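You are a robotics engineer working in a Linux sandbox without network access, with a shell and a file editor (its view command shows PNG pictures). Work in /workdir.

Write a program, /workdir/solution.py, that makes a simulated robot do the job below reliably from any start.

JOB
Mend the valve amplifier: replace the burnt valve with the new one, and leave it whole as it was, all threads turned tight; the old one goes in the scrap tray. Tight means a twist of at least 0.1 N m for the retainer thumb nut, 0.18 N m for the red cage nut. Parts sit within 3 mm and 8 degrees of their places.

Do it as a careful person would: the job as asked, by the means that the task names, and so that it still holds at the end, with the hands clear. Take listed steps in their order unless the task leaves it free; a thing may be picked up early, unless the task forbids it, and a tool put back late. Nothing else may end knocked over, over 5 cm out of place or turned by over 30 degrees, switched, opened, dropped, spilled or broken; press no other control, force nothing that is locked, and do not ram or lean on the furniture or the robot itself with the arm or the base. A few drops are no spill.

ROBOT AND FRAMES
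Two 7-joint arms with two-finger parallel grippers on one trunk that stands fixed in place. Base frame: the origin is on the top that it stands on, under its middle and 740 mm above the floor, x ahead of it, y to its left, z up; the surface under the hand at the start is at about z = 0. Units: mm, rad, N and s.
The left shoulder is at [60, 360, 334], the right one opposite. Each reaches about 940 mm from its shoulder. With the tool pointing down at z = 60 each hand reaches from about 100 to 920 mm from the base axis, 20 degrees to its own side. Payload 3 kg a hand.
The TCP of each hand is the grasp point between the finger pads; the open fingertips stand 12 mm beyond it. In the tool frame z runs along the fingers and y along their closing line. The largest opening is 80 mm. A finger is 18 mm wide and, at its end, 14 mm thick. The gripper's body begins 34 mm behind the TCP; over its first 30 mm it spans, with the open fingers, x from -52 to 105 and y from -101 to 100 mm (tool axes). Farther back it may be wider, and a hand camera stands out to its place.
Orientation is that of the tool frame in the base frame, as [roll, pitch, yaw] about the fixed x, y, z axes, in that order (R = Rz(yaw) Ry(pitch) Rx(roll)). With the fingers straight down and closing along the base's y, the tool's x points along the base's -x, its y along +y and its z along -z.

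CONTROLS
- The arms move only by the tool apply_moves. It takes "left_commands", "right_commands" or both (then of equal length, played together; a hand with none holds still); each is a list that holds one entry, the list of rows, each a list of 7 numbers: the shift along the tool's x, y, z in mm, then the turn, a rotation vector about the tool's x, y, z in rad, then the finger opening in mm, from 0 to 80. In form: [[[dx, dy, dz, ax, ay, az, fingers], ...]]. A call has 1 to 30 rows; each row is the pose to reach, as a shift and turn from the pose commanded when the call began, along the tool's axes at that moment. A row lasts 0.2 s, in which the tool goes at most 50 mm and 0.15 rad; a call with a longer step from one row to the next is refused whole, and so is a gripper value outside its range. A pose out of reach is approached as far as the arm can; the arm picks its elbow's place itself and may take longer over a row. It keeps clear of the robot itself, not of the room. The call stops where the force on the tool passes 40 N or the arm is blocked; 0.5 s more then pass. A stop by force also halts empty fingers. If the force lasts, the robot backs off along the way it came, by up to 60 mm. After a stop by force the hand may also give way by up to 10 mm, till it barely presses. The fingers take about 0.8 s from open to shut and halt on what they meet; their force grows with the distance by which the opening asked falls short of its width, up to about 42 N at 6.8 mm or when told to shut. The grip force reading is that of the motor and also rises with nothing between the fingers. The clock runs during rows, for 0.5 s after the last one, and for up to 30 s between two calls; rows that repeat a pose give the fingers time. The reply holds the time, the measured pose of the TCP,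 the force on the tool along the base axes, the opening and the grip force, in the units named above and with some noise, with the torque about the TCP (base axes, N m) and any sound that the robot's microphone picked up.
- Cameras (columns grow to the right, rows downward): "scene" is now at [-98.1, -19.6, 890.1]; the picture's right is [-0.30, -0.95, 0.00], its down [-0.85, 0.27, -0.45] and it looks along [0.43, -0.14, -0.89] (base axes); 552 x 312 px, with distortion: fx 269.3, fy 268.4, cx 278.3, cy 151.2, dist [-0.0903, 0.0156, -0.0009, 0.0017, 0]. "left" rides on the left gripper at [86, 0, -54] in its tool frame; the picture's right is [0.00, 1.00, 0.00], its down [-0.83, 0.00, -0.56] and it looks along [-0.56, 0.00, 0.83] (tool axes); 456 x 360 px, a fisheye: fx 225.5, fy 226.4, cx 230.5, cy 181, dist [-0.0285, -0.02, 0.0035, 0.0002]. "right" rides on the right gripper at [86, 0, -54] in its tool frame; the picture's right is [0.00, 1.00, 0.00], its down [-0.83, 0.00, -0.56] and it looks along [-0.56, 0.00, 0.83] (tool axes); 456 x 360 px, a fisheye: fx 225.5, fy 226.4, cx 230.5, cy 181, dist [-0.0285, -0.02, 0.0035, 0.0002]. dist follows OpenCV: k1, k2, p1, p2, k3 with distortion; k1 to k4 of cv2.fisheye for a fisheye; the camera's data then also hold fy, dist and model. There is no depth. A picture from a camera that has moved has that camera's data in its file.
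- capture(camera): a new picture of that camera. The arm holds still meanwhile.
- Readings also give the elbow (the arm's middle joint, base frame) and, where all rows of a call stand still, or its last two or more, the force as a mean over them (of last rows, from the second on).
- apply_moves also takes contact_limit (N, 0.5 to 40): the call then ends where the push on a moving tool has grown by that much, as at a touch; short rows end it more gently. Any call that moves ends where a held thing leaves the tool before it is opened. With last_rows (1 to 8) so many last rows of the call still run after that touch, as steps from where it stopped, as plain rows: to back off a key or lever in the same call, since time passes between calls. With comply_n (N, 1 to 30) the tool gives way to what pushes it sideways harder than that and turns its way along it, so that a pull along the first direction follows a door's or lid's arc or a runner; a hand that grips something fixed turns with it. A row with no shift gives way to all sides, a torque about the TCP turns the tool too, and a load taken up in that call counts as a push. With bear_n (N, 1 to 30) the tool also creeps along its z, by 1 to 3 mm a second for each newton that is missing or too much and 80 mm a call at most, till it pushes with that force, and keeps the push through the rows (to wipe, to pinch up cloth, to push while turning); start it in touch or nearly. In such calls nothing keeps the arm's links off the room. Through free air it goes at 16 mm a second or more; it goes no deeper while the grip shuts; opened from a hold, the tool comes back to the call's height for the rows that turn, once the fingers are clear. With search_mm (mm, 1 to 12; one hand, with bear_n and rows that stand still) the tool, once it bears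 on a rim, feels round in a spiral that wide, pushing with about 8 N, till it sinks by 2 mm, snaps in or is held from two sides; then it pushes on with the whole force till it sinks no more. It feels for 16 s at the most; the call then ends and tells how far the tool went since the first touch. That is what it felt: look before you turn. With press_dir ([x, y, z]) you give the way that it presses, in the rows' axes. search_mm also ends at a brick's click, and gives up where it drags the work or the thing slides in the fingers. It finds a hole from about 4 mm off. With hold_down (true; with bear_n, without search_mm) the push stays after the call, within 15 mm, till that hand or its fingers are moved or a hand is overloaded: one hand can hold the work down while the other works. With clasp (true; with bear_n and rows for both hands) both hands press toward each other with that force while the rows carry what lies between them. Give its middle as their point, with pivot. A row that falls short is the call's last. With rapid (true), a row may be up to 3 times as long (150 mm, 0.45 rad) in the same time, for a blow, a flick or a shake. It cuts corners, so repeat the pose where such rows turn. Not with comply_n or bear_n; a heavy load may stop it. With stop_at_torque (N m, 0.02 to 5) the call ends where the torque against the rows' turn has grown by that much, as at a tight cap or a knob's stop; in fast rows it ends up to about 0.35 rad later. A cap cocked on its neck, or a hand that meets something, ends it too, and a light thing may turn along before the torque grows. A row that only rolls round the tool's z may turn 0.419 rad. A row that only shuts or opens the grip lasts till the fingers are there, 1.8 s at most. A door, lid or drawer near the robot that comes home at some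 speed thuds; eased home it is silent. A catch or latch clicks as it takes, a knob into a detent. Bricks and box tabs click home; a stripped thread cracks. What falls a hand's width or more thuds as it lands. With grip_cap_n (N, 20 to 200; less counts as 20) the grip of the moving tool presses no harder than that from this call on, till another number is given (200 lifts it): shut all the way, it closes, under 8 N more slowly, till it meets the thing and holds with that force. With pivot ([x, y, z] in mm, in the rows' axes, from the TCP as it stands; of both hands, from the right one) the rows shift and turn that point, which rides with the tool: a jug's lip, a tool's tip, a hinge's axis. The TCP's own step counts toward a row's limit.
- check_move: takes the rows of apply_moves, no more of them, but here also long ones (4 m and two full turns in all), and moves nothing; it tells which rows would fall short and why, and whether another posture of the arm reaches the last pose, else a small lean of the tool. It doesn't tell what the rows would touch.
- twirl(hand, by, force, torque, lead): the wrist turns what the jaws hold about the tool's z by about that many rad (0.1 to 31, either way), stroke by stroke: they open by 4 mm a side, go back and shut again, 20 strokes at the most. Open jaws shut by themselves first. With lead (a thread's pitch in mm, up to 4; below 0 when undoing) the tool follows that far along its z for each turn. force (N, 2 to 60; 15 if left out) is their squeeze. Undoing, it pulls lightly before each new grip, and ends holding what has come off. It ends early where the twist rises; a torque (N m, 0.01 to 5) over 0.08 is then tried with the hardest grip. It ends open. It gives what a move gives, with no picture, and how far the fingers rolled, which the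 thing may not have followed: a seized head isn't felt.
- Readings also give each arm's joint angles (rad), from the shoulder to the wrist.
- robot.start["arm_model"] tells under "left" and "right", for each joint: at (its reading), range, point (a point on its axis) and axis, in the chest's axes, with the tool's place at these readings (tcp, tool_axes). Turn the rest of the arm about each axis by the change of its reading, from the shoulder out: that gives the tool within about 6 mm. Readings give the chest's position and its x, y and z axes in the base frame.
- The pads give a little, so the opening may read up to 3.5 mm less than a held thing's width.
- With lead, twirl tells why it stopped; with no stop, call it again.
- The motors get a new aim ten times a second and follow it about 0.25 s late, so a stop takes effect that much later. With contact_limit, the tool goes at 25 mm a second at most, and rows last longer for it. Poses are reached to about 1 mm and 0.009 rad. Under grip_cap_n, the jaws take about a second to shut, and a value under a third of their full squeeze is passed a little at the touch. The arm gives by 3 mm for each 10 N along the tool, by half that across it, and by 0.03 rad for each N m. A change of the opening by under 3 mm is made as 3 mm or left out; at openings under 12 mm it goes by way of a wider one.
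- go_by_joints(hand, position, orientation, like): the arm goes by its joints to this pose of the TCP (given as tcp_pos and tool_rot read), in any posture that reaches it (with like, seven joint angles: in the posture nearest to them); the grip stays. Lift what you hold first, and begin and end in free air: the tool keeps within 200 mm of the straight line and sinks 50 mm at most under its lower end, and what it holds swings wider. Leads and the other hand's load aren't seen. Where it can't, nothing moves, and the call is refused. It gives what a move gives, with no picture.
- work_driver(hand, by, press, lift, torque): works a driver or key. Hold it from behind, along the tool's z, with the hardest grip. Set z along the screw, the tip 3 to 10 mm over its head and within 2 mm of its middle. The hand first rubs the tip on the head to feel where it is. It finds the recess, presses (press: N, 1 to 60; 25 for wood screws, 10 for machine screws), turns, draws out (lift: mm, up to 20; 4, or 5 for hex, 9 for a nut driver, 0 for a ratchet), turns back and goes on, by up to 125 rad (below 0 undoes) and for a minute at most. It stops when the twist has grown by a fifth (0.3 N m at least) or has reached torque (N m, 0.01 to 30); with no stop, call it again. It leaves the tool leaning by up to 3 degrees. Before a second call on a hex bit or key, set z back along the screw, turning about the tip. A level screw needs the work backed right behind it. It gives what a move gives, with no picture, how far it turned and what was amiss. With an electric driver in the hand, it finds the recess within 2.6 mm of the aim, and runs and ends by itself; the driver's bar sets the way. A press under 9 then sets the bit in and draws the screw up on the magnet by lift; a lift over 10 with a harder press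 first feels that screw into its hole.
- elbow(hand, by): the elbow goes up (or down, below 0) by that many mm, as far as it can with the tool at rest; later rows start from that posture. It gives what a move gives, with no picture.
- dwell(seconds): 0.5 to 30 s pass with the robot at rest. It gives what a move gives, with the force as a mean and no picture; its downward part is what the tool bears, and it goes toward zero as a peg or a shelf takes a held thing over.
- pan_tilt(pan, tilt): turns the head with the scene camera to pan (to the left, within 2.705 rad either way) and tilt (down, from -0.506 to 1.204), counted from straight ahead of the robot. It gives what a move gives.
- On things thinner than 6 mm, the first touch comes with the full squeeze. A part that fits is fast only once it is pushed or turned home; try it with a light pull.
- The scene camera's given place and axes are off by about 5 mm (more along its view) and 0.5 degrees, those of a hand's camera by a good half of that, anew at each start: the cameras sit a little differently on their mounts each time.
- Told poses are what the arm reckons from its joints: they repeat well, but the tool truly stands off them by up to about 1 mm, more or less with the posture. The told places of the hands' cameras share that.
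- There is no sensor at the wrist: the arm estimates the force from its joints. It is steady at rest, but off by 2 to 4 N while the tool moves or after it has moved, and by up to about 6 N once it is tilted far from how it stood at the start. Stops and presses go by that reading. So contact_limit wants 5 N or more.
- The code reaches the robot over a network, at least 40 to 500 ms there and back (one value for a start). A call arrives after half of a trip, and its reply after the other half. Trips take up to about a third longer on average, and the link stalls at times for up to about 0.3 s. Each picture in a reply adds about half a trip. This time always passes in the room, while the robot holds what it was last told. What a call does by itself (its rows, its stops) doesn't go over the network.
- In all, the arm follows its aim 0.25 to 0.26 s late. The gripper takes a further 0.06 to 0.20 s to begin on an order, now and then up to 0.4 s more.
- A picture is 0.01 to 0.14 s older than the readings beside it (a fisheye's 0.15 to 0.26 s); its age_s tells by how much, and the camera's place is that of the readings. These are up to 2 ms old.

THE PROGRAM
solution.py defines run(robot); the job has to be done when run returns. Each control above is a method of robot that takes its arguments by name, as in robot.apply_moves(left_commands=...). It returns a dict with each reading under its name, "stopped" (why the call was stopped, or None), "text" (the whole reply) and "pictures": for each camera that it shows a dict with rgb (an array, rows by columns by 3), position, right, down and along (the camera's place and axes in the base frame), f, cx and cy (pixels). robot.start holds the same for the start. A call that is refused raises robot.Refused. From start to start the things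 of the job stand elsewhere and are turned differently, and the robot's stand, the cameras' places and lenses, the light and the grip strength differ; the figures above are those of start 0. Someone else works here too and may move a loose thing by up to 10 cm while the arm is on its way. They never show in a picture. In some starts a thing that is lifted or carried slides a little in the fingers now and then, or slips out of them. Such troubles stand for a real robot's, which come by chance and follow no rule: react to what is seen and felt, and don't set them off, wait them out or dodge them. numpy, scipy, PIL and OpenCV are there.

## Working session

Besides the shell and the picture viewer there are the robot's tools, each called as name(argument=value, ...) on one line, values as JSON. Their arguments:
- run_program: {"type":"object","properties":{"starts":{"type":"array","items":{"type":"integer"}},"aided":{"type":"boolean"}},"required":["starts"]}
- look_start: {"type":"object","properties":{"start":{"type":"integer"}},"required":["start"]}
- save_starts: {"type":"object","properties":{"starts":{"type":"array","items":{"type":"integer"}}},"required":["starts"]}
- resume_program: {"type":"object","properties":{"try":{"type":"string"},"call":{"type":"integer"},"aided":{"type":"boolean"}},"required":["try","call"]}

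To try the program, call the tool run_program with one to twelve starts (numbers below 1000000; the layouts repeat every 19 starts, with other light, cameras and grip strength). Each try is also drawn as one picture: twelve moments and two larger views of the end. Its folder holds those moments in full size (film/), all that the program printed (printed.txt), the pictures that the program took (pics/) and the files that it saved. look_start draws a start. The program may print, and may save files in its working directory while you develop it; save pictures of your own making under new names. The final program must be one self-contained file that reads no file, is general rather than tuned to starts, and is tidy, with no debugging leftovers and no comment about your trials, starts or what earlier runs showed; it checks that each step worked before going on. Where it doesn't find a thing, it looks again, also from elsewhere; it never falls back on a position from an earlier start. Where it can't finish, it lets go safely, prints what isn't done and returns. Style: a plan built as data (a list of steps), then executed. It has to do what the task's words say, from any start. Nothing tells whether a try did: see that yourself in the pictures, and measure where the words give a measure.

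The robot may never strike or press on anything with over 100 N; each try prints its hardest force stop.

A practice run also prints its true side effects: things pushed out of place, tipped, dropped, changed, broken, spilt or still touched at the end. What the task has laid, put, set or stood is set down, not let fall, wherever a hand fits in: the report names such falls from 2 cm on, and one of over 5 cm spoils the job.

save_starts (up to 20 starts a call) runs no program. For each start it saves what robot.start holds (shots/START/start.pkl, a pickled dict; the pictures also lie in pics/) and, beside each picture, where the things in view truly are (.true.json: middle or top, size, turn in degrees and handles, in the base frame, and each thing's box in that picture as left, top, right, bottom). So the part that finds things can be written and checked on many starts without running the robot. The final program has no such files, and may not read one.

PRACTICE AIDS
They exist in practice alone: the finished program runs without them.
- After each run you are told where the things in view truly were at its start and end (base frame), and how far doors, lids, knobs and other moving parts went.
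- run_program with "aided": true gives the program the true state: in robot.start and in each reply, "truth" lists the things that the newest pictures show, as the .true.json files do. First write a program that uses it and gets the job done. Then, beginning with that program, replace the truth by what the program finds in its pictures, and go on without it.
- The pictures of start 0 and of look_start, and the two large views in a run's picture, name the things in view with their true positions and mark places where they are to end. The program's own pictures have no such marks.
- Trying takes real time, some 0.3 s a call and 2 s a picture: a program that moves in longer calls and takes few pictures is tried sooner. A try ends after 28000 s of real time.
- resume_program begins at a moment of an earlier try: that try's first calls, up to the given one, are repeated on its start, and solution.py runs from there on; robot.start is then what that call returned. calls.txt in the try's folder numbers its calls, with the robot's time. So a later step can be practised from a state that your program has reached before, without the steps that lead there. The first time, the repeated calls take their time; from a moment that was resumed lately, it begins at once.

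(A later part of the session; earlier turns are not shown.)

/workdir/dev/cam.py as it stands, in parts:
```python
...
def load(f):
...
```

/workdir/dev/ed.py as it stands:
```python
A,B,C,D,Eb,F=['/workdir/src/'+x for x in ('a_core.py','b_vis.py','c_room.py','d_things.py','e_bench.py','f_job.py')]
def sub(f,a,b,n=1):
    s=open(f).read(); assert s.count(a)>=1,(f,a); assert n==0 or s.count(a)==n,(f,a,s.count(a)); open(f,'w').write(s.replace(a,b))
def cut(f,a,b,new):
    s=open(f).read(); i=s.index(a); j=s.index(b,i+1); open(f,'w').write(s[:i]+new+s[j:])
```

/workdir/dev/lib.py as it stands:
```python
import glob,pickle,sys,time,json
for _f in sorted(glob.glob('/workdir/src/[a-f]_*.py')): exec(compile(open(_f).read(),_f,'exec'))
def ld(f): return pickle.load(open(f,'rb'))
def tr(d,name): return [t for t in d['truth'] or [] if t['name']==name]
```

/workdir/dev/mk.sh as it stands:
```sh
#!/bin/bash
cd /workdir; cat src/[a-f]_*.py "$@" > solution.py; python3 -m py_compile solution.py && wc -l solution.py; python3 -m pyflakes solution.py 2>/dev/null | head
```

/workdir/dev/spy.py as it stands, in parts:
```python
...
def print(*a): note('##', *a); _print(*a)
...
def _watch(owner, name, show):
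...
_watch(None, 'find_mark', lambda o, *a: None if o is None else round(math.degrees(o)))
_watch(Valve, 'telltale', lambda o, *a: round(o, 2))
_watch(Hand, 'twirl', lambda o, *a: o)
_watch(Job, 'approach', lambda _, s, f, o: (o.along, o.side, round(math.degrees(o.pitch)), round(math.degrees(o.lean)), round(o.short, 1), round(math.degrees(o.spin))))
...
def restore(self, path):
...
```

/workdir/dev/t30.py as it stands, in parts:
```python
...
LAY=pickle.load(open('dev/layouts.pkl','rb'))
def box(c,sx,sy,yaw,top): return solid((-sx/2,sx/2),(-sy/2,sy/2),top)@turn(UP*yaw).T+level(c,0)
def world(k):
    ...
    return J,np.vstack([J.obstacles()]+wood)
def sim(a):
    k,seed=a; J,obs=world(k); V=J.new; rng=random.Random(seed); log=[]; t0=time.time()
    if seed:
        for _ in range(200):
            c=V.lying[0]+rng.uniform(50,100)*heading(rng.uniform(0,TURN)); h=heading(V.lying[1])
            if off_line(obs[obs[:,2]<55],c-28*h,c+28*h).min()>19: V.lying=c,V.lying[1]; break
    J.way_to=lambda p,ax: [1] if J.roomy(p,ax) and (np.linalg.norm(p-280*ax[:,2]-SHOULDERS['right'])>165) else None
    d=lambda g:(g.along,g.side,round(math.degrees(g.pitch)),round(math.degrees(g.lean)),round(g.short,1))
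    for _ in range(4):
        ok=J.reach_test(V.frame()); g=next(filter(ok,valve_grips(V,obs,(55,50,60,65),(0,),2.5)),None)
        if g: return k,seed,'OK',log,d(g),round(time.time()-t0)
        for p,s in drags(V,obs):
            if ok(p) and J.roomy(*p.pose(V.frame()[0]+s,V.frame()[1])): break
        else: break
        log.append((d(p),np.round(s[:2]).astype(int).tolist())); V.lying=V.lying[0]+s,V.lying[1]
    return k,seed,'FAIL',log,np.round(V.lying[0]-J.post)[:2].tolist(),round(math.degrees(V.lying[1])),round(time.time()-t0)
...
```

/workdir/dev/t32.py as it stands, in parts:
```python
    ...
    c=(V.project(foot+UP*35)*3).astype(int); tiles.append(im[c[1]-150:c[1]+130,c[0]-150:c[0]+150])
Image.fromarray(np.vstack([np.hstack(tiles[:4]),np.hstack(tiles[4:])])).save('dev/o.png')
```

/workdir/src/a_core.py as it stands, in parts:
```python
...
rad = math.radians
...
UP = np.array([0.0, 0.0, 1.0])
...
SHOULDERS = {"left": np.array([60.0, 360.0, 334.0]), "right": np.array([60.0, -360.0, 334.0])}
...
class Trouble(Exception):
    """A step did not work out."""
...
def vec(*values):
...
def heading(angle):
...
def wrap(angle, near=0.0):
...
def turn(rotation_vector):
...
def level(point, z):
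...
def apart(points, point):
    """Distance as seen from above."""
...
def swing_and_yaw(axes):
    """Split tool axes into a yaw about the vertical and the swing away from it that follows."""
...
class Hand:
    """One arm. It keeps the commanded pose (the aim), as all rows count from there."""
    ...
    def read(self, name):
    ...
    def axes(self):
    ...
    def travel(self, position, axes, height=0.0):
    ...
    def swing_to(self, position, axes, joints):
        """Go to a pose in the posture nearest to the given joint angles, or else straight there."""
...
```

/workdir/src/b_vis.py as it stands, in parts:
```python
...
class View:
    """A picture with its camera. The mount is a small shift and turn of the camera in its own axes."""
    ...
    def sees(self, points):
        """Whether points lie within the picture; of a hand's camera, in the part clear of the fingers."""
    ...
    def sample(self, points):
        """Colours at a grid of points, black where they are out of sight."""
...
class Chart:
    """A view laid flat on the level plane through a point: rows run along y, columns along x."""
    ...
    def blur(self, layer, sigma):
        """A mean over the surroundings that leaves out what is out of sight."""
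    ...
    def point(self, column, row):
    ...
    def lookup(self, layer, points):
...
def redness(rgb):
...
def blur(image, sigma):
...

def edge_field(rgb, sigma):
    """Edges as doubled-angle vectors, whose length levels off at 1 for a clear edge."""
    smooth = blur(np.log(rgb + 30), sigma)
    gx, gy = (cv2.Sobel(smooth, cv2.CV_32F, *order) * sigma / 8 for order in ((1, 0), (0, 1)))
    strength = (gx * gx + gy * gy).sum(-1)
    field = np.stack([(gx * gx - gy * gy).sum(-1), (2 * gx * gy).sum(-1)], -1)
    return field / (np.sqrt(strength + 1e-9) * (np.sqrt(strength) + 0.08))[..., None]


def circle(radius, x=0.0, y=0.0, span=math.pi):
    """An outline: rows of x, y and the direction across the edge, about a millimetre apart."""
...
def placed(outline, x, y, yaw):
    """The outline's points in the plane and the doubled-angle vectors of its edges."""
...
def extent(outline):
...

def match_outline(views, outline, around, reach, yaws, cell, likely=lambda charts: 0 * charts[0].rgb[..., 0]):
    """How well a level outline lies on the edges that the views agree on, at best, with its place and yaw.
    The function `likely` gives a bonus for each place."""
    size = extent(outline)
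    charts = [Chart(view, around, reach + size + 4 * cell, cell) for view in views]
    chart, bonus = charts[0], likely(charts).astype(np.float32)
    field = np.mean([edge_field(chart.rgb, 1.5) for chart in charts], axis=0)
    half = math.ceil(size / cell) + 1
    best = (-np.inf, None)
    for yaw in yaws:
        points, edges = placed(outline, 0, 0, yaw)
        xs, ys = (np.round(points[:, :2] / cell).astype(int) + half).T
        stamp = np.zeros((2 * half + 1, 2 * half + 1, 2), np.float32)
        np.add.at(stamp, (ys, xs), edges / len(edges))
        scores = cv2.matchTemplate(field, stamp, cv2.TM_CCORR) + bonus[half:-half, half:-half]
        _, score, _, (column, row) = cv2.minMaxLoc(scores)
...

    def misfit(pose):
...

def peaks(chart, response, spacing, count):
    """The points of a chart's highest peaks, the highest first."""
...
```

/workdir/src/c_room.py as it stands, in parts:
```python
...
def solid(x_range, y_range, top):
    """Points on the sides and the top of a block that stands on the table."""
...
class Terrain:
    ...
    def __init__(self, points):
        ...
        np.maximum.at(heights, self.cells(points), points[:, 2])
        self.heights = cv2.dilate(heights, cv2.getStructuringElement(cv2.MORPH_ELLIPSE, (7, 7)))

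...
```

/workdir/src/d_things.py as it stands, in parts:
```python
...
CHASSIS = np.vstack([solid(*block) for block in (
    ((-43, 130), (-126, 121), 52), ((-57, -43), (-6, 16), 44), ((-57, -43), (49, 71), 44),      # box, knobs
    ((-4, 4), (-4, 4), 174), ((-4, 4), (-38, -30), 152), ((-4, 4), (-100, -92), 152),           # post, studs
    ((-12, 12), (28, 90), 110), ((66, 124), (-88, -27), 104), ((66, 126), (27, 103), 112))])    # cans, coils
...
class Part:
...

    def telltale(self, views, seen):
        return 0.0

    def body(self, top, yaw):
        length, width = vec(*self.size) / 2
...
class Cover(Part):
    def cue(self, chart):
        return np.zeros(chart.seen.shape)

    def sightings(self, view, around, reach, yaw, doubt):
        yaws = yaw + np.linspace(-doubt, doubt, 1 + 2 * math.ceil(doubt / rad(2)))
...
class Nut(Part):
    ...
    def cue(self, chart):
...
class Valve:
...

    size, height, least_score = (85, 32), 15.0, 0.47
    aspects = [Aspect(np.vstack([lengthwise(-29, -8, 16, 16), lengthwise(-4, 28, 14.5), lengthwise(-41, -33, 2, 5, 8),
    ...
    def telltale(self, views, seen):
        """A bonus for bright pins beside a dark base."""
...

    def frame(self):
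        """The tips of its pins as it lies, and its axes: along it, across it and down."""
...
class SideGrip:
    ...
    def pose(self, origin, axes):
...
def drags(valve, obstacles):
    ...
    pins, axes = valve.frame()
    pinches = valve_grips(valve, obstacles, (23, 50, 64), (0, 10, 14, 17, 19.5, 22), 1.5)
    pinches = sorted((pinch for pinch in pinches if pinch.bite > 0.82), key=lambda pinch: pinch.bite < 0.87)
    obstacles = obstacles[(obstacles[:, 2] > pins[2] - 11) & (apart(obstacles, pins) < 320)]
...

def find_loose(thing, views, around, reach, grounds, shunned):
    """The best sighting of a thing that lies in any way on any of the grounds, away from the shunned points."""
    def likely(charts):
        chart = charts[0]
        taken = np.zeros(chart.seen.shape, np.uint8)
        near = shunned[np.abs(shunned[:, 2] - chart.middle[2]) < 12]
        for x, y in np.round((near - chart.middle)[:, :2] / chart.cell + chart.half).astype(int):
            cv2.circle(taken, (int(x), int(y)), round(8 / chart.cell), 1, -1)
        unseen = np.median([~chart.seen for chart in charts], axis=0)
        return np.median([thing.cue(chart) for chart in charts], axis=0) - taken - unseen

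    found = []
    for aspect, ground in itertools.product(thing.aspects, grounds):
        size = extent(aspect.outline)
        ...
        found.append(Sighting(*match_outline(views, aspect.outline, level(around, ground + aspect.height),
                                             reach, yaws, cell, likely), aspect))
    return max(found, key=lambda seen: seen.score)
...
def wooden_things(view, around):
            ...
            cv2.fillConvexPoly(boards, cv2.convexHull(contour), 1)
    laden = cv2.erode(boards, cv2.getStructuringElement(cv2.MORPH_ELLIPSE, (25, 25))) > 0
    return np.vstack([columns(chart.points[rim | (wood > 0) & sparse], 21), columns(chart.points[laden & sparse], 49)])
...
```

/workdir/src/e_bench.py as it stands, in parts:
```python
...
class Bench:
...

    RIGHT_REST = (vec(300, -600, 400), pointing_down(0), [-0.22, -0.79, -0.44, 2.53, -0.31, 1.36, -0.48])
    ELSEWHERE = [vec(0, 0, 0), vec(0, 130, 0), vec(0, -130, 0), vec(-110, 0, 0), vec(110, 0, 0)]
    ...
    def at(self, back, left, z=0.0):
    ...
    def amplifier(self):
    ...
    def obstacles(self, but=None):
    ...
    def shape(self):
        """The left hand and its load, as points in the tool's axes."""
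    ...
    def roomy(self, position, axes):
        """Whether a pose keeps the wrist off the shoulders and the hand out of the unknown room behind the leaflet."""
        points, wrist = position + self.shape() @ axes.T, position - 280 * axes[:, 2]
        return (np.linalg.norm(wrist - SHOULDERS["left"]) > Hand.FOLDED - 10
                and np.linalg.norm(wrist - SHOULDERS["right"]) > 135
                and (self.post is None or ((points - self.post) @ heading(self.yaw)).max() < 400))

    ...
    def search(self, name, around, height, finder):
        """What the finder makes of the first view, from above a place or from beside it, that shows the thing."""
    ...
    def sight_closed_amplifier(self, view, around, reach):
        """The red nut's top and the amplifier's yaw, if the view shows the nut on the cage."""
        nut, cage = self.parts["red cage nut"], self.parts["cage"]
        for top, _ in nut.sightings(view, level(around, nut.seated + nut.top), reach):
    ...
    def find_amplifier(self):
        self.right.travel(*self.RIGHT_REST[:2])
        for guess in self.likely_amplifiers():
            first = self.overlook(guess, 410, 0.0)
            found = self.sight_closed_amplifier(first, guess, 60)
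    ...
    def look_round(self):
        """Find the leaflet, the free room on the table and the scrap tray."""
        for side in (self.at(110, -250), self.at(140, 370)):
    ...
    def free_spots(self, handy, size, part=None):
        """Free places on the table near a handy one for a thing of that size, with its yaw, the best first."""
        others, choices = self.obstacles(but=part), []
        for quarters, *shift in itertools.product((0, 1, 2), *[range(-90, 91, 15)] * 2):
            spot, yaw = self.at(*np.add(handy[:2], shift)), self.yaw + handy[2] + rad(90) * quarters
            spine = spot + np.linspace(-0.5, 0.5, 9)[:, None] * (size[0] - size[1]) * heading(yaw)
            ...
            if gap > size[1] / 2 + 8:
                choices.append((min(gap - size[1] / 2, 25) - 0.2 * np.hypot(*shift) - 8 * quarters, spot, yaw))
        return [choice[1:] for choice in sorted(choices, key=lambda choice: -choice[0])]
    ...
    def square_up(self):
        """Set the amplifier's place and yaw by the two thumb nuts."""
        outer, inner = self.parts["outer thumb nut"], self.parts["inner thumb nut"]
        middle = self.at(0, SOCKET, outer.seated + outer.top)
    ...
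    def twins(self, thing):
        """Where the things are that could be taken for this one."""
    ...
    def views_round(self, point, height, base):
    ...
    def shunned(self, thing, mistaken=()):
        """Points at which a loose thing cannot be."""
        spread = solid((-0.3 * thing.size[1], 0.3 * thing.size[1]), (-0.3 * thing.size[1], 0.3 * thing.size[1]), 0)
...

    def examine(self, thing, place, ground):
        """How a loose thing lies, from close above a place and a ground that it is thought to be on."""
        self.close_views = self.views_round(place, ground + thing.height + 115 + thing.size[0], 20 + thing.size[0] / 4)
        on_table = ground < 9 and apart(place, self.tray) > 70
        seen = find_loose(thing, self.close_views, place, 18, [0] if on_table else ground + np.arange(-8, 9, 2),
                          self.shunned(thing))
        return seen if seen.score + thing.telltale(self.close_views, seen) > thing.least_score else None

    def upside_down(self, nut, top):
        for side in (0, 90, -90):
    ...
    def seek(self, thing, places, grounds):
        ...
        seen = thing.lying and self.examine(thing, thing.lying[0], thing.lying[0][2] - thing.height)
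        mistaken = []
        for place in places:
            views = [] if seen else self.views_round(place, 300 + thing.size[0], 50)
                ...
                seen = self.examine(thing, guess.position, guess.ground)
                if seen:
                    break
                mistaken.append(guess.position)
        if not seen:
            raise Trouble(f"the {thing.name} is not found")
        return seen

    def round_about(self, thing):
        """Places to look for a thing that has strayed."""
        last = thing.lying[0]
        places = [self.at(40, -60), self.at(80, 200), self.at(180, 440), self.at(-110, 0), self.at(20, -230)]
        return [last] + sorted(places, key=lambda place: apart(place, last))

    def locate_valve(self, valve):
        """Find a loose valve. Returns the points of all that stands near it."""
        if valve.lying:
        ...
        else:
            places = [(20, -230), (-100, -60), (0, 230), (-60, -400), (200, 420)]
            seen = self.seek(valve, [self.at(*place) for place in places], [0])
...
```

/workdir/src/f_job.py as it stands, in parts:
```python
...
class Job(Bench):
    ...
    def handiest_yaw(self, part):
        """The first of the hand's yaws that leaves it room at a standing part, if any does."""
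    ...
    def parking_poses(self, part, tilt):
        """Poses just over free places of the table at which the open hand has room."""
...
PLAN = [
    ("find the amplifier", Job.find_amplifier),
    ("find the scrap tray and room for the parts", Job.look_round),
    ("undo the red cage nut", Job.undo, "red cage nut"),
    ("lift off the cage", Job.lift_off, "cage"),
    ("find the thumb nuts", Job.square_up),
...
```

```bash
cd /workdir; cat > /tmp/e3.py <<'E'
exec(open('/workdir/dev/ed.py').read())
cut(B,"def match_outline(","def peaks(",'''def match_outline(views, outline, around, reach, yaws, cell, cues=lambda charts: {}):
    """How well a level outline lies on the edges that the views agree on, at best, with its place and yaw.
    The function `cues` gives layers of bonuses, each with the place along the outline's x at which it counts."""
    size = extent(outline)
    charts = [Chart(view, around, reach + size + 4 * cell, cell) for view in views]
    chart, bonuses = charts[0], cues(charts)
    field = np.mean([edge_field(chart.rgb, 1.5) for chart in charts], axis=0)
    half = math.ceil(size / cell) + 1
    best = (-np.inf, None)
    for yaw in yaws:
        points, edges = placed(outline, 0, 0, yaw)
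        xs, ys = (np.round(points[:, :2] / cell).astype(int) + half).T
        stamp = np.zeros((2 * half + 1, 2 * half + 1, 2), np.float32)
        np.add.at(stamp, (ys, xs), edges / len(edges))
        scores = cv2.matchTemplate(field, stamp, cv2.TM_CCORR)
        for along, layer in bonuses.items():
            x, y, _ = np.round(along * heading(yaw) / cell).astype(int) + half
            scores += layer[y:y + len(scores), x:x + len(scores)]
        _, score, _, (column, row) = cv2.minMaxLoc(scores)
        if score > best[0]:
            best = score, vec(*chart.point(column + half, row + half)[:2], yaw * size)
    layers = cv2.split(field)

    def misfit(pose):
        points, edges = placed(outline, pose[0], pose[1], pose[2] / size)
        return -np.mean(sum(chart.lookup(layer, points) * edge for layer, edge in zip(layers, edges.T)))

    fit = minimize(misfit, best[1], method="Nelder-Mead",
                   options={"initial_simplex": best[1] + cell * np.eye(4, 3), "xatol": 0.03})
    return best[0] + misfit(best[1]) - fit.fun, level(fit.x, around[2]), fit.x[2] / size


''')
cut(D,"def find_loose(","    found = []\n    for aspect, ground",'''def find_loose(thing, views, around, reach, grounds, shunned):
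    """The best sighting of a thing that lies in any way on any of the grounds, and not below a shunned point."""
    def cues(charts):
        chart, each = charts[0], [thing.cues(chart) for chart in charts]
        bonuses = {along: np.median([layers[along] for layers in each], axis=0) for along in each[0]}
        taken = np.zeros(chart.seen.shape, np.uint8)
        above = shunned[shunned[:, 2] > chart.middle[2] + 12]
        for x, y in np.round((above - chart.middle)[:, :2] / chart.cell + chart.half).astype(int):
            cv2.circle(taken, (int(x), int(y)), round(6 / chart.cell), 1, -1)
        bonuses[0] = bonuses.get(0, 0) - np.median([~chart.seen for chart in charts], axis=0) - taken
        return bonuses

''')
sub(D,"reach, yaws, cell, likely), aspect))","reach, yaws, cell, cues), aspect))")
sub(D,'''    def telltale(self, views, seen):
        return 0.0

''','''    def cues(self, chart):
        return {}

''')
sub(D,'''    def cue(self, chart):
        return np.zeros(chart.seen.shape)

''','')
sub(D,'''    def cue(self, chart):
        core, spots = self.spots(chart)
        return np.clip(np.minimum(2 * spots, core), -0.2, 0.25)''','''    def cues(self, chart):
        core, spots = self.spots(chart)
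        return {0: np.clip(np.minimum(2 * spots, core), -0.2, 0.25)}''')
cut(D,"    def cue(self, chart):\n        grey","    def frame(self)",'''    def cues(self, chart):
        """An even, dark base, with glinting pins beside it."""
        grey = np.log(chart.rgb.mean(-1) + 20)
        dark = np.clip(chart.blur(grey, 30) - chart.blur(grey, 5), -0.3, 0.4)
        glint = chart.blur(np.maximum(grey - chart.blur(grey, 3), 0), 4)
        return {-18: 0.5 * dark, -35: 2.0 * np.minimum(glint, 0.08)}

''')
sub(Eb,"return seen if seen.score + thing.telltale(self.close_views, seen) > thing.least_score else None","return seen if seen.score > thing.least_score else None")
cut(Eb,'''        """Points at which a loose thing cannot be."""''',"    def examine",'''        """Points below which a loose thing cannot be."""
        spread = solid(*[(-0.35 * thing.size[1], 0.35 * thing.size[1])] * 2, 0)
        return np.vstack([self.leaflets, self.amplifier(),
                          *(place + spread + UP * 35 for place in [*self.twins(thing), *mistaken])])

''')
sub('/workdir/dev/spy.py',"_watch(Valve, 'telltale', lambda o, *a: round(o, 2))\n","")
E
python3 /tmp/e3.py
cat > dev/t34.py <<'E'
"""collect triples of views with the true valves"""
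exec(open('dev/lib.py').read())
import re
out=[]; seen=set()
for lg in sorted(glob.glob('runs/01[7-9]*/log.txt')+glob.glob('runs/02[024]*/log.txt')):
    pics=[]
    for l in open(lg):
        if ' PIC left' in l: pics.append(int(l.split()[0]))
        m=re.search(r"> find_loose \('(\w+ valve)', (\d+)",l)
        if m and (lg,pics[-1]) not in seen:
            seen.add((lg,pics[-1])); fs=[lg[:-7]+'c%04d.pkl'%n for n in pics[-3:]]; ds=[ld(f) for f in fs]
            T={t['name']:t for d in ds for t in d['truth'] or [] if 'centre' in t}
            out.append(dict(files=fs,name=m[1],reach=int(m[2]),T=T,post=ds[0]['post'],yaw=ds[0]['yaw'],cam=np.array(ds[2]['pic']['position'])))
pickle.dump(out,open('dev/valves.pkl','wb')); print(len(out), sum(o['reach']==18 for o in out))
print([o['T'].get('new valve') for o in out[2:4]])
E
python3 dev/t34.py
```

```text
137 101
[{'name': 'new valve', 'centre': [345.0, -251.0, 15.0], 'size': [32.0, 32.0, 85.0], 'yaw': -83.0, 'tilt': 93, 'foot_top_z': [-8.0, 38.0]}, {'name': 'new valve', 'centre': [212.0, -113.0, 15.0], 'size': [32.0, 32.0, 85.0], 'yaw': -80.0, 'tilt': 93, 'foot_top_z': [-8.0, 38.0]}]
```

```bash
cd /workdir; sed -i 's/spread = solid(\*\[(-0.35 \* thing.size\[1\], 0.35 \* thing.size\[1\])\] \* 2, 0)/spread = solid(*[(-0.35 * thing.size[0], 0.35 * thing.size[0])] * 2, 0)/' src/e_bench.py; cat > dev/t35.py <<'E'
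exec(open('dev/lib.py').read())
from multiprocessing import Pool
cv2.setNumThreads(1)
DATA=ld('dev/valves.pkl')
W=eval(sys.argv[1])
def cues(self,chart):
    grey = np.log(chart.rgb.mean(-1) + 20)
    dark = np.clip(chart.blur(grey, W['far']) - chart.blur(grey, 5), -0.3, W['dcap'])
    glint = chart.blur(np.maximum(grey - chart.blur(grey, 3), 0), 4)
    return {-18: W['d'] * dark - W['e']*np.minimum(glint,0.08), -35: W['g'] * np.minimum(glint, W['gcap'])}
Valve.cues=cues
def one(o):
    views=[View(d['pic'],d['mount']) for d in map(ld,o['files'])]; V=Valve('v',False)
    amp=CHASSIS@turn(UP*o['yaw']).T+o['post']
    vs=[t for n,t in o['T'].items() if n in('new valve','burnt valve') and t['centre'][2]<30]
    pos=[]
    for t in vs:
        c=vec(*t['centre'])
        if sum(v.sees(c) for v in views)>=2 and apart(c,o['cam'])<(150 if o['reach']>50 else 70):
            s=find_loose(V,views,c+vec(5,-4,0),18 if o['reach']<50 else 40,[0 if c[2]<17 else 4],amp)
            pos.append((round(float(s.score),2),round(float(apart(s.position,c)),1),round(math.degrees(wrap(s.yaw-rad(t['yaw']+84)))),t['name'][0]))
    sh=np.vstack([amp]+[vec(*t['centre'])+solid((-30,30),(-30,30),0)+UP*35 for t in vs])
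    g=find_loose(V,views,level(o['cam'],0),150 if o['reach']>50 else 90,[0],sh)
    n=g.score if o['reach']>50 else find_loose(V,views,g.position,18,[0],sh).score
    return o['files'][2][5:-4],o['reach'],pos,round(float(n),2),np.round(g.position-o['post'])[:2].tolist()
if __name__=='__main__':
    with Pool(2) as P: R=P.map(one,DATA)
    for reach in (18,150):
        rs=[r for r in R if r[1]==reach]; P=sorted((p,r[0]) for r in rs for p in r[2]); N=sorted(((r[3],r[0],r[4]) for r in rs),reverse=True)
        print(reach,'pos',len(P),'median',P[len(P)//2][0][0],'low',P[:4]); print('   wrong',[p for p in P if p[0][1]>3.5 or abs(p[0][2])>40][:6]); print('   neg median',N[len(N)//2][0],N[:4])
E
time python3 dev/t35.py "dict(far=30,dcap=0.4,d=0.5,e=0,g=2,gcap=0.08)"
```

```text
18 pos 73 median 0.69 low [((0.56, 3.4, -6, 'n'), '022_start23/c0427'), ((0.58, 2.1, -1, 'n'), '020_start27/c0325'), ((0.61, 2.7, 11, 'b'), '024_start26/c0286'), ((0.61, 3.4, -3, 'n'), '022_start27/c0301')]
   wrong [((0.62, 3.7, -6, 'n'), '020_start23/c1277'), ((0.67, 0.7, -166, 'n'), '020_start27/c0347'), ((0.82, 2.0, -172, 'n'), '020_start25/c0332')]
   neg median 0.53 [(0.65, '020_start37/c0456', [-64.0, -248.0]), (0.65, '020_start25/c0332', [5.0, -210.0]), (0.64, '024_start37/c0388', [-62.0, -248.0]), (0.64, '020_start37/c0610', [-63.0, -247.0])]
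150 pos 24 median 0.68 low [((0.51, 8.5, -1, 'n'), '022_start23/c0442'), ((0.56, 6.5, -12, 'n'), '024_start23/c0437'), ((0.6, 0.4, 1, 'n'), '024_start28/c0296'), ((0.61, 0.8, 1, 'n'), '022_start27/c0291')]
   wrong [((0.51, 8.5, -1, 'n'), '022_start23/c0442'), ((0.56, 6.5, -12, 'n'), '024_start23/c0437'), ((0.84, 2.4, -171, 'n'), '020_start25/c0323')]
   neg median 0.54 [(0.68, '024_start37/c0318', [-79.0, -245.0]), (0.67, '020_start37/c0382', [-80.0, -244.0]), (0.66, '022_start37/c0329', [-78.0, -245.0]), (0.65, '024_start23/c1128', [-39.0, -124.0])]
real	0m49.954s
user	1m36.723s
sys	0m0.994s
```

```bash
cd /workdir; sed -i 's/solid((-30,30),(-30,30),0)/solid((-52,52),(-52,52),0)/' dev/t35.py; python3 - <<'E'
s=open('/workdir/dev/t35.py').read()
s=s.replace("            pos.append((round(float(s.score),2),","""            A=V.aspects[0]; fl=match_outline(views,A.outline,s.position,45,s.yaw+math.pi+np.radians(np.arange(-12,13,4)),1.2,lambda ch:{a:np.median([V.cues(c)[a] for c in ch],axis=0) for a in (-18,-35)})[0]
            pos.append((round(float(s.score),2),""").replace("t['name'][0]))","t['name'][0],round(float(s.score-fl),2)))")
s=s.replace("print('   wrong',[p for p in P if p[0][1]>3.5 or abs(p[0][2])>40][:6]);","print('   flip margin',sorted((p[0][4],p[1]) for p in P)[:4]);").replace("'low',P[:4]","'low',[(p[0][0],p[1]) for p in P[:4]]")
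open('/workdir/dev/t35.py','w').write(s)
E
for w in "far=30,dcap=0.4,d=0.5,e=0,g=2,gcap=0.08" "far=30,dcap=0.4,d=0.5,e=2,g=2,gcap=0.12" "far=20,dcap=0.3,d=0.7,e=2,g=3,gcap=0.12"; do echo $w; python3 dev/t35.py "dict($w)"; done
```

```text
far=30,dcap=0.4,d=0.5,e=0,g=2,gcap=0.08
18 pos 73 median 0.69 low [(0.56, '022_start23/c0427'), (0.58, '020_start27/c0325'), (0.61, '024_start26/c0286'), (0.61, '022_start27/c0301')]
   flip margin [(0.02, '024_start23/c0909'), (0.04, '022_start37/c0419'), (0.04, '024_start23/c0886'), (0.05, '020_start23/c1277')]
   neg median 0.48 [(0.62, '024_start23/c0852', [90.0, 301.0]), (0.58, '024_start23/c0909', [-37.0, -126.0]), (0.57, '024_start23/c0886', [-37.0, -128.0]), (0.57, '022_start23/c0471', [-53.0, 30.0])]
150 pos 24 median 0.68 low [(0.51, '022_start23/c0442'), (0.56, '024_start23/c0437'), (0.6, '024_start28/c0296'), (0.61, '022_start27/c0291')]
   flip margin [(-0.0, '024_start23/c0437'), (0.01, '022_start23/c0442'), (0.01, '024_start23/c1128'), (0.03, '024_start23/c0464')]
   neg median 0.49 [(0.65, '024_start23/c1128', [-39.0, -124.0]), (0.65, '024_start23/c0834', [47.0, 310.0]), (0.65, '020_start23/c0643', [-48.0, -425.0]), (0.6, '024_start23/c0464', [-5.0, 128.0])]
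far=30,dcap=0.4,d=0.5,e=2,g=2,gcap=0.12
18 pos 73 median 0.7 low [(0.55, '022_start27/c0322'), (0.55, '020_start27/c0325'), (0.55, '022_start27/c0301'), (0.56, '020_start28/c0323')]
   flip margin [(-0.17, '020_start28/c0323'), (-0.15, '022_start28/c0310'), (-0.04, '022_start32/c0294'), (-0.01, '024_start28/c0307')]
   neg median 0.45 [(0.7, '024_start28/c0286', [-5.0, 141.0]), (0.68, '022_start28/c0291', [-3.0, 140.0]), (0.66, '020_start28/c0301', [-3.0, 141.0]), (0.59, '024_start23/c1137', [-51.0, 35.0])]
150 pos 24 median 0.69 low [(0.51, '022_start23/c0442'), (0.52, '022_start27/c0291'), (0.59, '024_start23/c0437'), (0.61, '022_start28/c0301')]
   flip margin [(0.0, '024_start23/c0464'), (0.01, '020_start21/c0325'), (0.02, '020_start27/c0315'), (0.02, '022_start27/c0291')]
   neg median 0.44 [(0.62, '024_start23/c1155', [-48.0, 35.0]), (0.59, '024_start23/c1128', [-63.0, 48.0]), (0.57, '020_start32/c0329', [-53.0, -70.0]), (0.55, '022_start32/c0305', [-52.0, -70.0])]
far=20,dcap=0.3,d=0.7,e=2,g=3,gcap=0.12
18 pos 73 median 0.84 low [(0.65, '022_start27/c0322'), (0.65, '020_start27/c0325'), (0.66, '022_start27/c0301'), (0.67, '024_start28/c0328')]
   flip margin [(-0.18, '020_start28/c0323'), (-0.14, '022_start28/c0310'), (-0.05, '020_start32/c0318'), (-0.01, '024_start28/c0307')]
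   neg median 0.55 [(0.75, '020_start27/c0305', [17.0, 127.0]), (0.73, '024_start23/c1137', [-51.0, 35.0]), (0.71, '024_start23/c0446', [-52.0, 31.0]), (0.71, '022_start23/c0471', [-53.0, 30.0])]
150 pos 24 median 0.81 low [(0.67, '022_start23/c0442'), (0.72, '024_start23/c0437'), (0.74, '022_start23/c0480'), (0.75, '022_start28/c0301')]
   flip margin [(-0.11, '022_start28/c0301'), (-0.0, '020_start21/c0325'), (0.01, '020_start37/c0382'), (0.01, '022_start27/c0291')]
   neg median 0.58 [(0.75, '024_start23/c1155', [-48.0, 35.0]), (0.72, '024_start23/c1128', [-63.0, 48.0]), (0.69, '024_start23/c0834', [47.0, 310.0]), (0.69, '020_start32/c0329', [-53.0, -70.0])]
```

```bash
cd /workdir; cat > dev/t36.py <<'E'
exec(open('dev/lib.py').read())
from PIL import Image
DATA=ld('dev/valves.pkl'); tiles=[]; done=set()
for o in DATA:
    views=[View(d['pic'],d['mount']) for d in map(ld,o['files'])]; V=Valve('v',False)
    for n in ('new valve','burnt valve'):
        t=o['T'].get(n); key=(o['files'][0].split('/')[1][4:],n,o['reach'])
        if not t or t['centre'][2]>30 or key in done or (n[0]=='b' and len(done)%4): continue
        c=vec(*t['centre'])
        if sum(v.sees(c) for v in views)<2 or apart(c,o['cam'])>(150 if o['reach']>50 else 70): continue
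        done.add(key)
        s=find_loose(V,views,c,8,[0 if c[2]<17 else 4],np.zeros((0,3)))
        g=np.stack(np.meshgrid(np.arange(-55,55,0.65),np.arange(-28,28,0.65),[0.]),-1)[:,:,0]
        im=views[-1].sample(s.position+g@turn(UP*s.yaw).T).astype(np.uint8).copy()
        cv2.putText(im,key[0][5:]+' %d %.2f'%(o['reach'],s.score),(2,10),0,0.35,(255,255,0),1); tiles.append(im)
print(len(tiles)); tiles=tiles[:48]
while len(tiles)%8: tiles.append(tiles[0]*0)
Image.fromarray(np.vstack([np.hstack(tiles[i:i+8]) for i in range(0,len(tiles),8)])).save('dev/o.png')
E
python3 dev/t36.py
```

```text
25
```

View /workdir/dev/o.png

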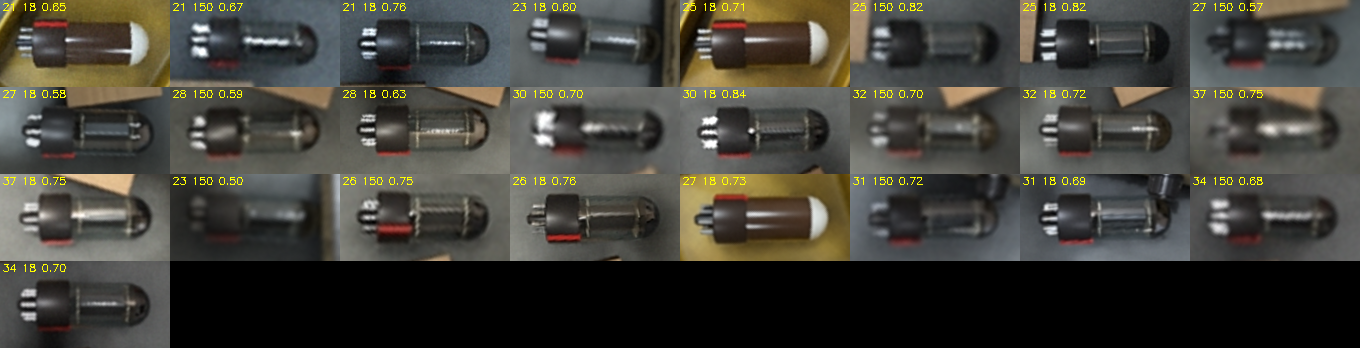

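```bash
cd /workdir; python3 - <<'E'
s=open('/workdir/dev/t35.py').read()
a=s.index("def cues("); b=s.index("Valve.cues=cues")
s=s[:a]+'''def cues(self,chart):
    grey = np.log(chart.rgb.mean(-1) + 20)
    wide = chart.blur(grey, 35)
    dark = np.clip(wide - chart.blur(grey, 5), -0.3, W['dcap'])
    body = np.clip(wide - chart.blur(grey, 10), -0.3, 0.15)
    glint = chart.blur(np.maximum(grey - chart.blur(grey, 3), 0), 4)
    size = 2 * round(19 / chart.cell) + 1
    red = redness(blur(chart.rgb, 0.8 / chart.cell))
    red = red - np.maximum(blur(red, 6 / chart.cell), 0)
    rib = np.clip(cv2.dilate(red, cv2.getStructuringElement(cv2.MORPH_ELLIPSE, (size, size))), 0.03, 0.15) - 0.03
    return {-18: W['d'] * dark + W['r']*rib, -35: W['g'] * np.minimum(glint, W['gcap']), 20: W['b']*body}
'''+s[b:]
s=s.replace("for a in (-18,-35)","for a in (-18,-35,20)").replace("solid((-52,52),(-52,52),0)","solid((-60,60),(-60,60),0)")
s=s.replace("amp=CHASSIS@turn(UP*o['yaw']).T+o['post']","amp=CHASSIS@turn(UP*o['yaw']).T+o['post']")
open('/workdir/dev/t35.py','w').write(s)
E
for w in "dcap=0.3,d=0.5,r=1.2,g=2,gcap=0.06,b=0" "dcap=0.3,d=0.5,r=1.2,g=2,gcap=0.06,b=0.6" "dcap=0.3,d=0.3,r=1.5,g=1,gcap=0.06,b=0.4"; do echo $w; python3 dev/t35.py "dict($w)"; done
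```

```text
dcap=0.3,d=0.5,r=1.2,g=2,gcap=0.06,b=0
18 pos 73 median 0.79 low [(0.65, '020_start27/c0347'), (0.67, '022_start23/c0427'), (0.67, '020_start27/c0325'), (0.69, '022_start32/c0294')]
   flip margin [(0.04, '024_start23/c0886'), (0.05, '022_start23/c0503'), (0.06, '024_start23/c0909'), (0.06, '024_start37/c0284')]
   neg median 0.43 [(0.62, '022_start28/c0352', [198.0, -214.0]), (0.58, '022_start28/c0291', [-3.0, 140.0]), (0.57, '022_start26/c0343', [240.0, -107.0]), (0.56, '024_start28/c0286', [-5.0, 141.0])]
150 pos 24 median 0.78 low [(0.64, '022_start23/c0442'), (0.65, '024_start23/c0437'), (0.71, '024_start28/c0296'), (0.74, '020_start28/c0314')]
   flip margin [(0.0, '022_start23/c0442'), (0.02, '024_start23/c0437'), (0.05, '024_start23/c1128'), (0.06, '020_start32/c0448')]
   neg median 0.49 [(0.67, '020_start23/c0643', [110.0, -333.0]), (0.55, '024_start23/c0464', [-5.0, 128.0]), (0.55, '020_start28/c0314', [110.0, -355.0]), (0.54, '020_start30/c0393', [-69.0, -387.0])]
dcap=0.3,d=0.5,r=1.2,g=2,gcap=0.06,b=0.6
18 pos 73 median 0.88 low [(0.74, '020_start27/c0347'), (0.75, '022_start23/c0427'), (0.76, '020_start27/c0325'), (0.78, '024_start26/c0286')]
   flip margin [(0.06, '024_start23/c0886'), (0.06, '024_start37/c0284'), (0.07, '022_start23/c0427'), (0.08, '020_start21/c0312')]
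   neg median 0.49 [(0.71, '022_start28/c0352', [198.0, -214.0]), (0.67, '022_start32/c0372', [-40.0, -26.0]), (0.67, '022_start28/c0291', [-3.0, 140.0]), (0.66, '022_start26/c0343', [240.0, -107.0])]
150 pos 24 median 0.86 low [(0.73, '022_start23/c0442'), (0.74, '024_start23/c0437'), (0.78, '022_start27/c0291'), (0.79, '020_start27/c0315')]
   flip margin [(0.0, '022_start23/c0442'), (0.02, '024_start23/c0437'), (0.11, '020_start32/c0448'), (0.11, '022_start32/c0334')]
   neg median 0.54 [(0.75, '020_start23/c0643', [110.0, -333.0]), (0.64, '024_start23/c0464', [-5.0, 128.0]), (0.62, '022_start23/c0442', [-52.0, 26.0]), (0.62, '020_start30/c0393', [-69.0, -387.0])]
dcap=0.3,d=0.3,r=1.5,g=1,gcap=0.06,b=0.4
18 pos 73 median 0.77 low [(0.6, '020_start27/c0347'), (0.65, '022_start23/c0427'), (0.67, '020_start25/c0332'), (0.67, '022_start32/c0294')]
   flip margin [(0.04, '024_start23/c0886'), (0.06, '020_start37/c0302'), (0.06, '022_start23/c0427'), (0.06, '024_start37/c0284')]
   neg median 0.37 [(0.6, '022_start28/c0352', [198.0, -214.0]), (0.55, '022_start26/c0343', [240.0, -104.0]), (0.53, '024_start26/c0328', [240.0, -117.0]), (0.52, '022_start32/c0372', [-40.0, -26.0])]
150 pos 24 median 0.75 low [(0.62, '022_start23/c0442'), (0.63, '024_start23/c0437'), (0.69, '022_start27/c0291'), (0.69, '020_start25/c0323')]
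   flip margin [(0.01, '022_start23/c0442'), (0.02, '024_start23/c0437'), (0.09, '020_start32/c0448'), (0.09, '022_start32/c0334')]
   neg median 0.46 [(0.62, '020_start23/c0643', [112.0, -355.0]), (0.52, '024_start23/c0464', [-5.0, 128.0]), (0.52, '020_start28/c0314', [110.0, -355.0]), (0.5, '020_start25/c0323', [110.0, -355.0])]
```

```bash
cd /workdir; python3 - <<'E'
import pickle
L=pickle.load(open('/workdir/dev/layouts.pkl','rb'))
for k in sorted(L):
    N,_,T=L[k]; lf=T['new valve']; print(k,[round(lf['centre'][0]-N[0]),round(lf['centre'][1]-N[1])],end=' | ')
E
cat > /tmp/e4.py <<'E'
exec(open('/workdir/dev/ed.py').read())
cut(D,'''        """An even, dark base, with glinting''',"    def frame(self)",'''        """Glinting pins, a dark base with a thin red rib, and a darkish glass."""
        grey, red = np.log(chart.rgb.mean(-1) + 20), redness(blur(chart.rgb, 0.8 / chart.cell))
        glint, round_about = np.maximum(grey - chart.blur(grey, 3), 0), chart.blur(grey, 35)
        rib = cv2.dilate(red - np.maximum(chart.blur(red, 6), 0), disc(19 / chart.cell))
        return {-35: 2 * np.minimum(chart.blur(glint, 4), 0.06),
                -18: 0.5 * np.clip(round_about - chart.blur(grey, 5), -0.3, 0.3) + 1.2 * np.clip(rib - 0.03, 0, 0.12),
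                20: 0.6 * np.clip(round_about - chart.blur(grey, 10), -0.3, 0.15)}

''')
sub(D,"15.0, 0.47","15.0, 0.7")
sub(B,"def edge_field(",'''def disc(radius):
    return cv2.getStructuringElement(cv2.MORPH_ELLIPSE, (2 * round(radius) + 1,) * 2)


def edge_field(''')
sub(C,"cv2.getStructuringElement(cv2.MORPH_ELLIPSE, (7, 7))","disc(3)")
sub(D,"cv2.getStructuringElement(cv2.MORPH_ELLIPSE, (25, 25))","disc(12)")
sub(D,"round(6 / chart.cell)","math.ceil(7 / chart.cell)")
cut(Eb,"        on_table = ground < 9","    def upside_down",'''        grounds = [0] if ground < 9 and apart(place, self.tray) > 70 else ground + np.arange(-8, 9, 2)
        for reach in (40, 4):
            seen = find_loose(thing, self.close_views, place, reach, grounds, self.shunned(thing))
            place = seen.position
        return seen if seen.score > thing.least_score else None

''')
cut(Eb,"        mistaken = []\n        for place in places:","    def round_about",'''        if seen:
            return seen
        for place in places:
            views, mistaken = self.views_round(place, 300 + thing.size[0], 50), []
            for _ in range(2):
                guess = find_loose(thing, views, place, 160, grounds, self.shunned(thing, mistaken))
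                if guess.score < thing.least_score - 0.15:
                    break
                seen = self.examine(thing, guess.position, guess.ground)
                if seen:
                    return seen
                mistaken.append(guess.position)
        raise Trouble(f"the {thing.name} is not found")

''')
sub(Eb,"[-0.22, -0.79, -0.44, 2.53, -0.31, 1.36, -0.48]","[0.45, -1.2, -0.8, 2.47, -0.74, 1.69, -0.03]")
sub(Eb,"        self.right.travel(*self.RIGHT_REST[:2])\n","        self.right.travel(*self.RIGHT_REST[:2])\n        self.right.swing_to(*self.RIGHT_REST)\n")
sub(Eb,'''"""Whether a pose keeps the wrist off the shoulders and the hand out of the unknown room behind the leaflet."""
        points, wrist = position + self.shape() @ axes.T, position - 280 * axes[:, 2]
        return (np.linalg.norm(wrist - SHOULDERS["left"]) > Hand.FOLDED - 10
                and np.linalg.norm(wrist - SHOULDERS["right"]) > 135
''','''"""Whether a pose suits the arm, and keeps the hand off the other arm and out of the room behind the leaflet."""
        points, wrist = position + self.shape() @ axes.T, position - 280 * axes[:, 2]
        return (Hand.FOLDED - 10 < np.linalg.norm(wrist - SHOULDERS["left"]) < 810
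                and apart(points[points[:, 2] < 420], SHOULDERS["right"]).min(initial=100) > 50
''')
sub(Eb,'''        others, choices = self.obstacles(but=part), []
''','''        others, choices = self.obstacles(but=part), []
        tall = others[others[:, 2] > 230]       # these would be in the forearm's way
''')
sub(Eb,'''                choices.append((min(gap - size[1] / 2, 25) - 0.2 * np.hypot(*shift) - 8 * quarters, spot, yaw))''','''                room = min(gap - size[1] / 2, 25) + 0.6 * apart(tall, spot).min(initial=175)
                choices.append((room - 0.2 * np.hypot(*shift) - 8 * quarters, spot, yaw))''')
sub(D,"(0, 10, 14, 17, 19.5, 22), 1.5)","(0, 10, 14, 17, 19.5, 22.5, 24), 1.5)")
sub(D,"pinch.bite > 0.82","pinch.bite > 0.8")
E
python3 /tmp/e4.py; dev/mk.sh dev/spy.py;  python3 - <<'E'
import glob,re,numpy as np,math
m=0
exec(open('/workdir/dev/lib.py').read())
ds=[]
for f in glob.glob('runs/02[024]*/c*.pkl'):
    d=ld(f); ds.append(round(np.linalg.norm(d['tcp']-280*d['axes'][:,2]-SHOULDERS['left'])))
print(sorted(ds)[-30:])
E
```

```text
0 [79, -232] | 1 [-28, -229] | 2 [41, -263] | 3 [-99, -54] | 4 [-92, -75] | 5 [-24, -261] | 6 [10, -176] | 7 [160, -196] | 8 [-91, -180] | 9 [70, -196] | 10 [25, -179] | 11 [85, -238] | 12 [-78, -26] | 13 [-111, -54] | 14 [-102, -20] | 15 [41, -266] | 16 [-83, -173] | 17 [-101, -169] | 18 [-67, -210] | 1896 solution.py
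[718, 718, 718, 719, 720, 723, 727, 727, 728, 728, 729, 732, 734, 738, 738, 738, 738, 738, 744, 744, 746, 763, 791, 791, 791, 797, 798, 800, 800, 800]
```

```bash
cd /workdir; sed -i 's/< 810/< 805/; s/places = \[(20, -230), (-100, -60), (0, 230), (-60, -400), (200, 420)\]/places = [(20, -170), (-100, -60), (60, -330), (0, 230), (200, 420)]/' src/e_bench.py; cat > dev/t37.py <<'E'
src=open('dev/t30.py').read(); exec(src[:src.index('def sim(')])
for k in sorted(LAY):
    J,_=world(k); T=LAY[k][2]; t=T.get('scrap tray') or T['scrap']; c=vec(*(t.get('centre') or t['top']))
    J.tray_rim=box(c,104,124,rad(t['yaw']),31)
    class Tb: lookup=lambda s,r,p: np.full(len(p),100.)
    J.table=Tb(); out=[]
    for p in J.parts.values(): p.lying=None
    for n in ('red cage nut','cage','outer thumb nut','inner thumb nut','retainer'):
        p=J.parts[n]; J.load=p; J.left.opening=0
        pose=next(J.parking_poses(p,0.0),None)
        if pose is None: out.append(n+' NONE'); continue
        yaw=swing_and_yaw(pose[1])[1]; p.lying=level(pose[0],p.height),yaw
        out.append('%s%s y%d d%d'%(n[:3],np.round(pose[0]-J.post)[:2].astype(int).tolist(),round(math.degrees(yaw)),apart(J.leaflets[J.leaflets[:,2]>230],pose[0]).min()))
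    J.load=None
    print(k,' '.join(out),[n[:3] for n,p in J.parts.items() if p.lying and J.handiest_yaw(p) is None])
E
python3 dev/t37.py
```

```text
Traceback (most recent call last):
  File "/workdir/dev/t37.py", line 3, in <module>
    J,_=world(k); T=LAY[k][2]; t=T.get('scrap tray') or T['scrap']; c=vec(*(t.get('centre') or t['top']))
                                                        ~^^^^^^^^^
KeyError: 'scrap'
```

```bash
cd /workdir; sed -i "s/t=T.get('scrap tray') or T\['scrap'\]; c=/t=T.get('scrap tray') or T.get('scrap') or dict(centre=J.at(30,260),yaw=-90); c=/" dev/t37.py; python3 dev/t37.py
```

```text
Traceback (most recent call last):
  File "/workdir/dev/t37.py", line 3, in <module>
    J,_=world(k); T=LAY[k][2]; t=T.get('scrap tray') or T.get('scrap') or dict(centre=J.at(30,260),yaw=-90); c=vec(*(t.get('centre') or t['top']))
                                                                                                                     ^^^^^^^^^^^^^^^^^^^^^^^^^^^
ValueError: The truth value of an array with more than one element is ambiguous. Use a.any() or a.all()
```

```bash
cd /workdir; sed -i "s/dict(centre=J.at(30,260),/dict(centre=J.at(30,260).tolist(),/" dev/t37.py; python3 dev/t37.py
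```

```text
0 red[130, 475] y-90 d365 cag[235, 555] y0 d421 out[145, 400] y-90 d290 inn[200, 400] y-90 d272 ret[265, 400] y-90 d265 ['red']
1 red[130, 475] y-90 d290 cag[235, 555] y0 d342 out[145, 400] y-90 d217 inn[200, 400] y-90 d194 ret[265, 400] y-90 d186 ['red']
2 red[130, 475] y-90 d231 cag[235, 555] y0 d248 out[145, 400] y-90 d173 inn[125, 355] y-90 d176 ret[205, 460] y90 d171 ['red']
3 red[130, 475] y-90 d311 cag[235, 555] y0 d350 out[145, 400] y-90 d241 inn[200, 400] y-90 d212 ret[265, 400] y-90 d192 ['red']
4 red[130, 475] y-90 d264 cag[235, 555] y0 d314 out[145, 400] y-90 d192 inn[200, 400] y-90 d167 ret[265, 400] y-90 d157 ['red']
5 red[130, 475] y-90 d313 cag[235, 555] y0 d374 out[145, 400] y-90 d238 inn[200, 400] y-90 d222 ret[265, 400] y-90 d219 ['red']
6 red[130, 475] y-90 d363 cag[235, 555] y0 d425 out[145, 400] y-90 d287 inn[200, 400] y-90 d274 ret[265, 400] y-90 d269 ['red']
7 red[130, 475] y-90 d279 cag[235, 555] y0 d310 out[145, 400] y-90 d212 inn[200, 400] y-90 d177 ret[265, 400] y-90 d152 ['red']
8 red[130, 475] y-90 d350 cag[235, 555] y0 d397 out[145, 400] y-90 d277 inn[200, 400] y-90 d254 ret[265, 400] y-90 d240 ['red']
9 red[130, 475] y-90 d345 cag[235, 555] y0 d394 out[145, 400] y-90 d272 inn[200, 400] y-90 d249 ret[265, 400] y-90 d236 ['red']
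10 red[130, 475] y-90 d336 cag[235, 555] y0 d386 out[145, 400] y-90 d263 inn[200, 400] y-90 d240 ret[265, 400] y-90 d229 ['red']
11 red[130, 475] y-90 d248 cag[235, 555] y0 d292 out[145, 400] y-90 d178 inn[200, 400] y-90 d148 ret[265, 400] y-90 d135 ['red']
12 red[130, 475] y-90 d357 cag[235, 555] y0 d417 out[145, 400] y-90 d281 inn[200, 400] y-90 d267 ret[265, 400] y-90 d260 ['red']
13 red[130, 475] y-90 d216 cag[235, 555] y0 d240 out[130, 400] y-90 d170 inn[125, 355] y-90 d159 ret[205, 460] y90 d160 ['red']
14 red[130, 475] y-90 d383 cag[235, 555] y0 d441 out[145, 400] y-90 d308 inn[200, 400] y-90 d292 ret[265, 400] y-90 d285 ['red']
15 red[130, 475] y-90 d352 cag[235, 555] y0 d407 out[145, 400] y-90 d277 inn[200, 400] y-90 d259 ret[265, 400] y-90 d251 ['red']
16 red[130, 475] y-90 d377 cag[235, 555] y0 d435 out[145, 400] y-90 d302 inn[200, 400] y-90 d286 ret[265, 400] y-90 d280 ['red']
17 red[130, 475] y-90 d243 cag[235, 555] y0 d298 out[145, 400] y-90 d170 inn[200, 400] y-90 d148 ret[265, 400] y-90 d142 ['red']
18 red[130, 475] y-90 d240 cag[235, 555] y0 d299 out[130, 400] y-90 d175 inn[200, 400] y-90 d147 ret[265, 400] y-90 d144 ['red']
```

```bash
cd /workdir; sed -i 's/0.6 \* apart(tall, spot).min(initial=175)/2 * apart(tall, spot).min(initial=168)/' src/e_bench.py; python3 dev/t37.py | grep -v "out.145, 400. y-90 d... inn.200, 400. y-90 d... ret.265, 400"; cat > dev/x6.py <<'E'
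def resume(self):
    restore(self,'/workdir/runs/024_start37/s0284.pkl'); self.right.swing_to(*self.RIGHT_REST)
PLAN[:]=[('resume',resume),PLAN[9]]
E
dev/mk.sh dev/spy.py dev/x6.py; sed -i 's/n not in (.play./n not in ("_keep_state", "play"/' dev/spy.py
```

```text
2 red[130, 475] y-90 d231 cag[235, 555] y0 d248 out[145, 400] y-90 d173 inn[125, 355] y-90 d176 ret[205, 460] y90 d171 ['red']
4 red[130, 475] y-90 d264 cag[235, 555] y0 d314 out[145, 400] y-90 d192 inn[200, 400] y-90 d167 ret[265, 415] y90 d172 ['red']
7 red[130, 475] y-90 d279 cag[235, 555] y0 d310 out[145, 400] y-90 d212 inn[200, 400] y-90 d177 ret[265, 415] y90 d167 ['red']
11 red[130, 475] y-90 d248 cag[235, 555] y0 d292 out[145, 400] y-90 d178 inn[200, 430] y90 d176 ret[265, 445] y90 d180 ['red']
13 red[130, 475] y-90 d216 cag[235, 555] y0 d240 out[130, 400] y-90 d170 inn[125, 355] y-90 d159 ret[205, 460] y90 d160 ['red']
17 red[130, 475] y-90 d243 cag[235, 555] y0 d298 out[145, 400] y-90 d170 inn[200, 430] y90 d178 ret[265, 430] y90 d172 ['red']
18 red[130, 475] y-90 d240 cag[235, 555] y0 d299 out[145, 400] y-90 d167 inn[200, 430] y90 d176 ret[265, 430] y90 d174 ['red']
1899 solution.py
```

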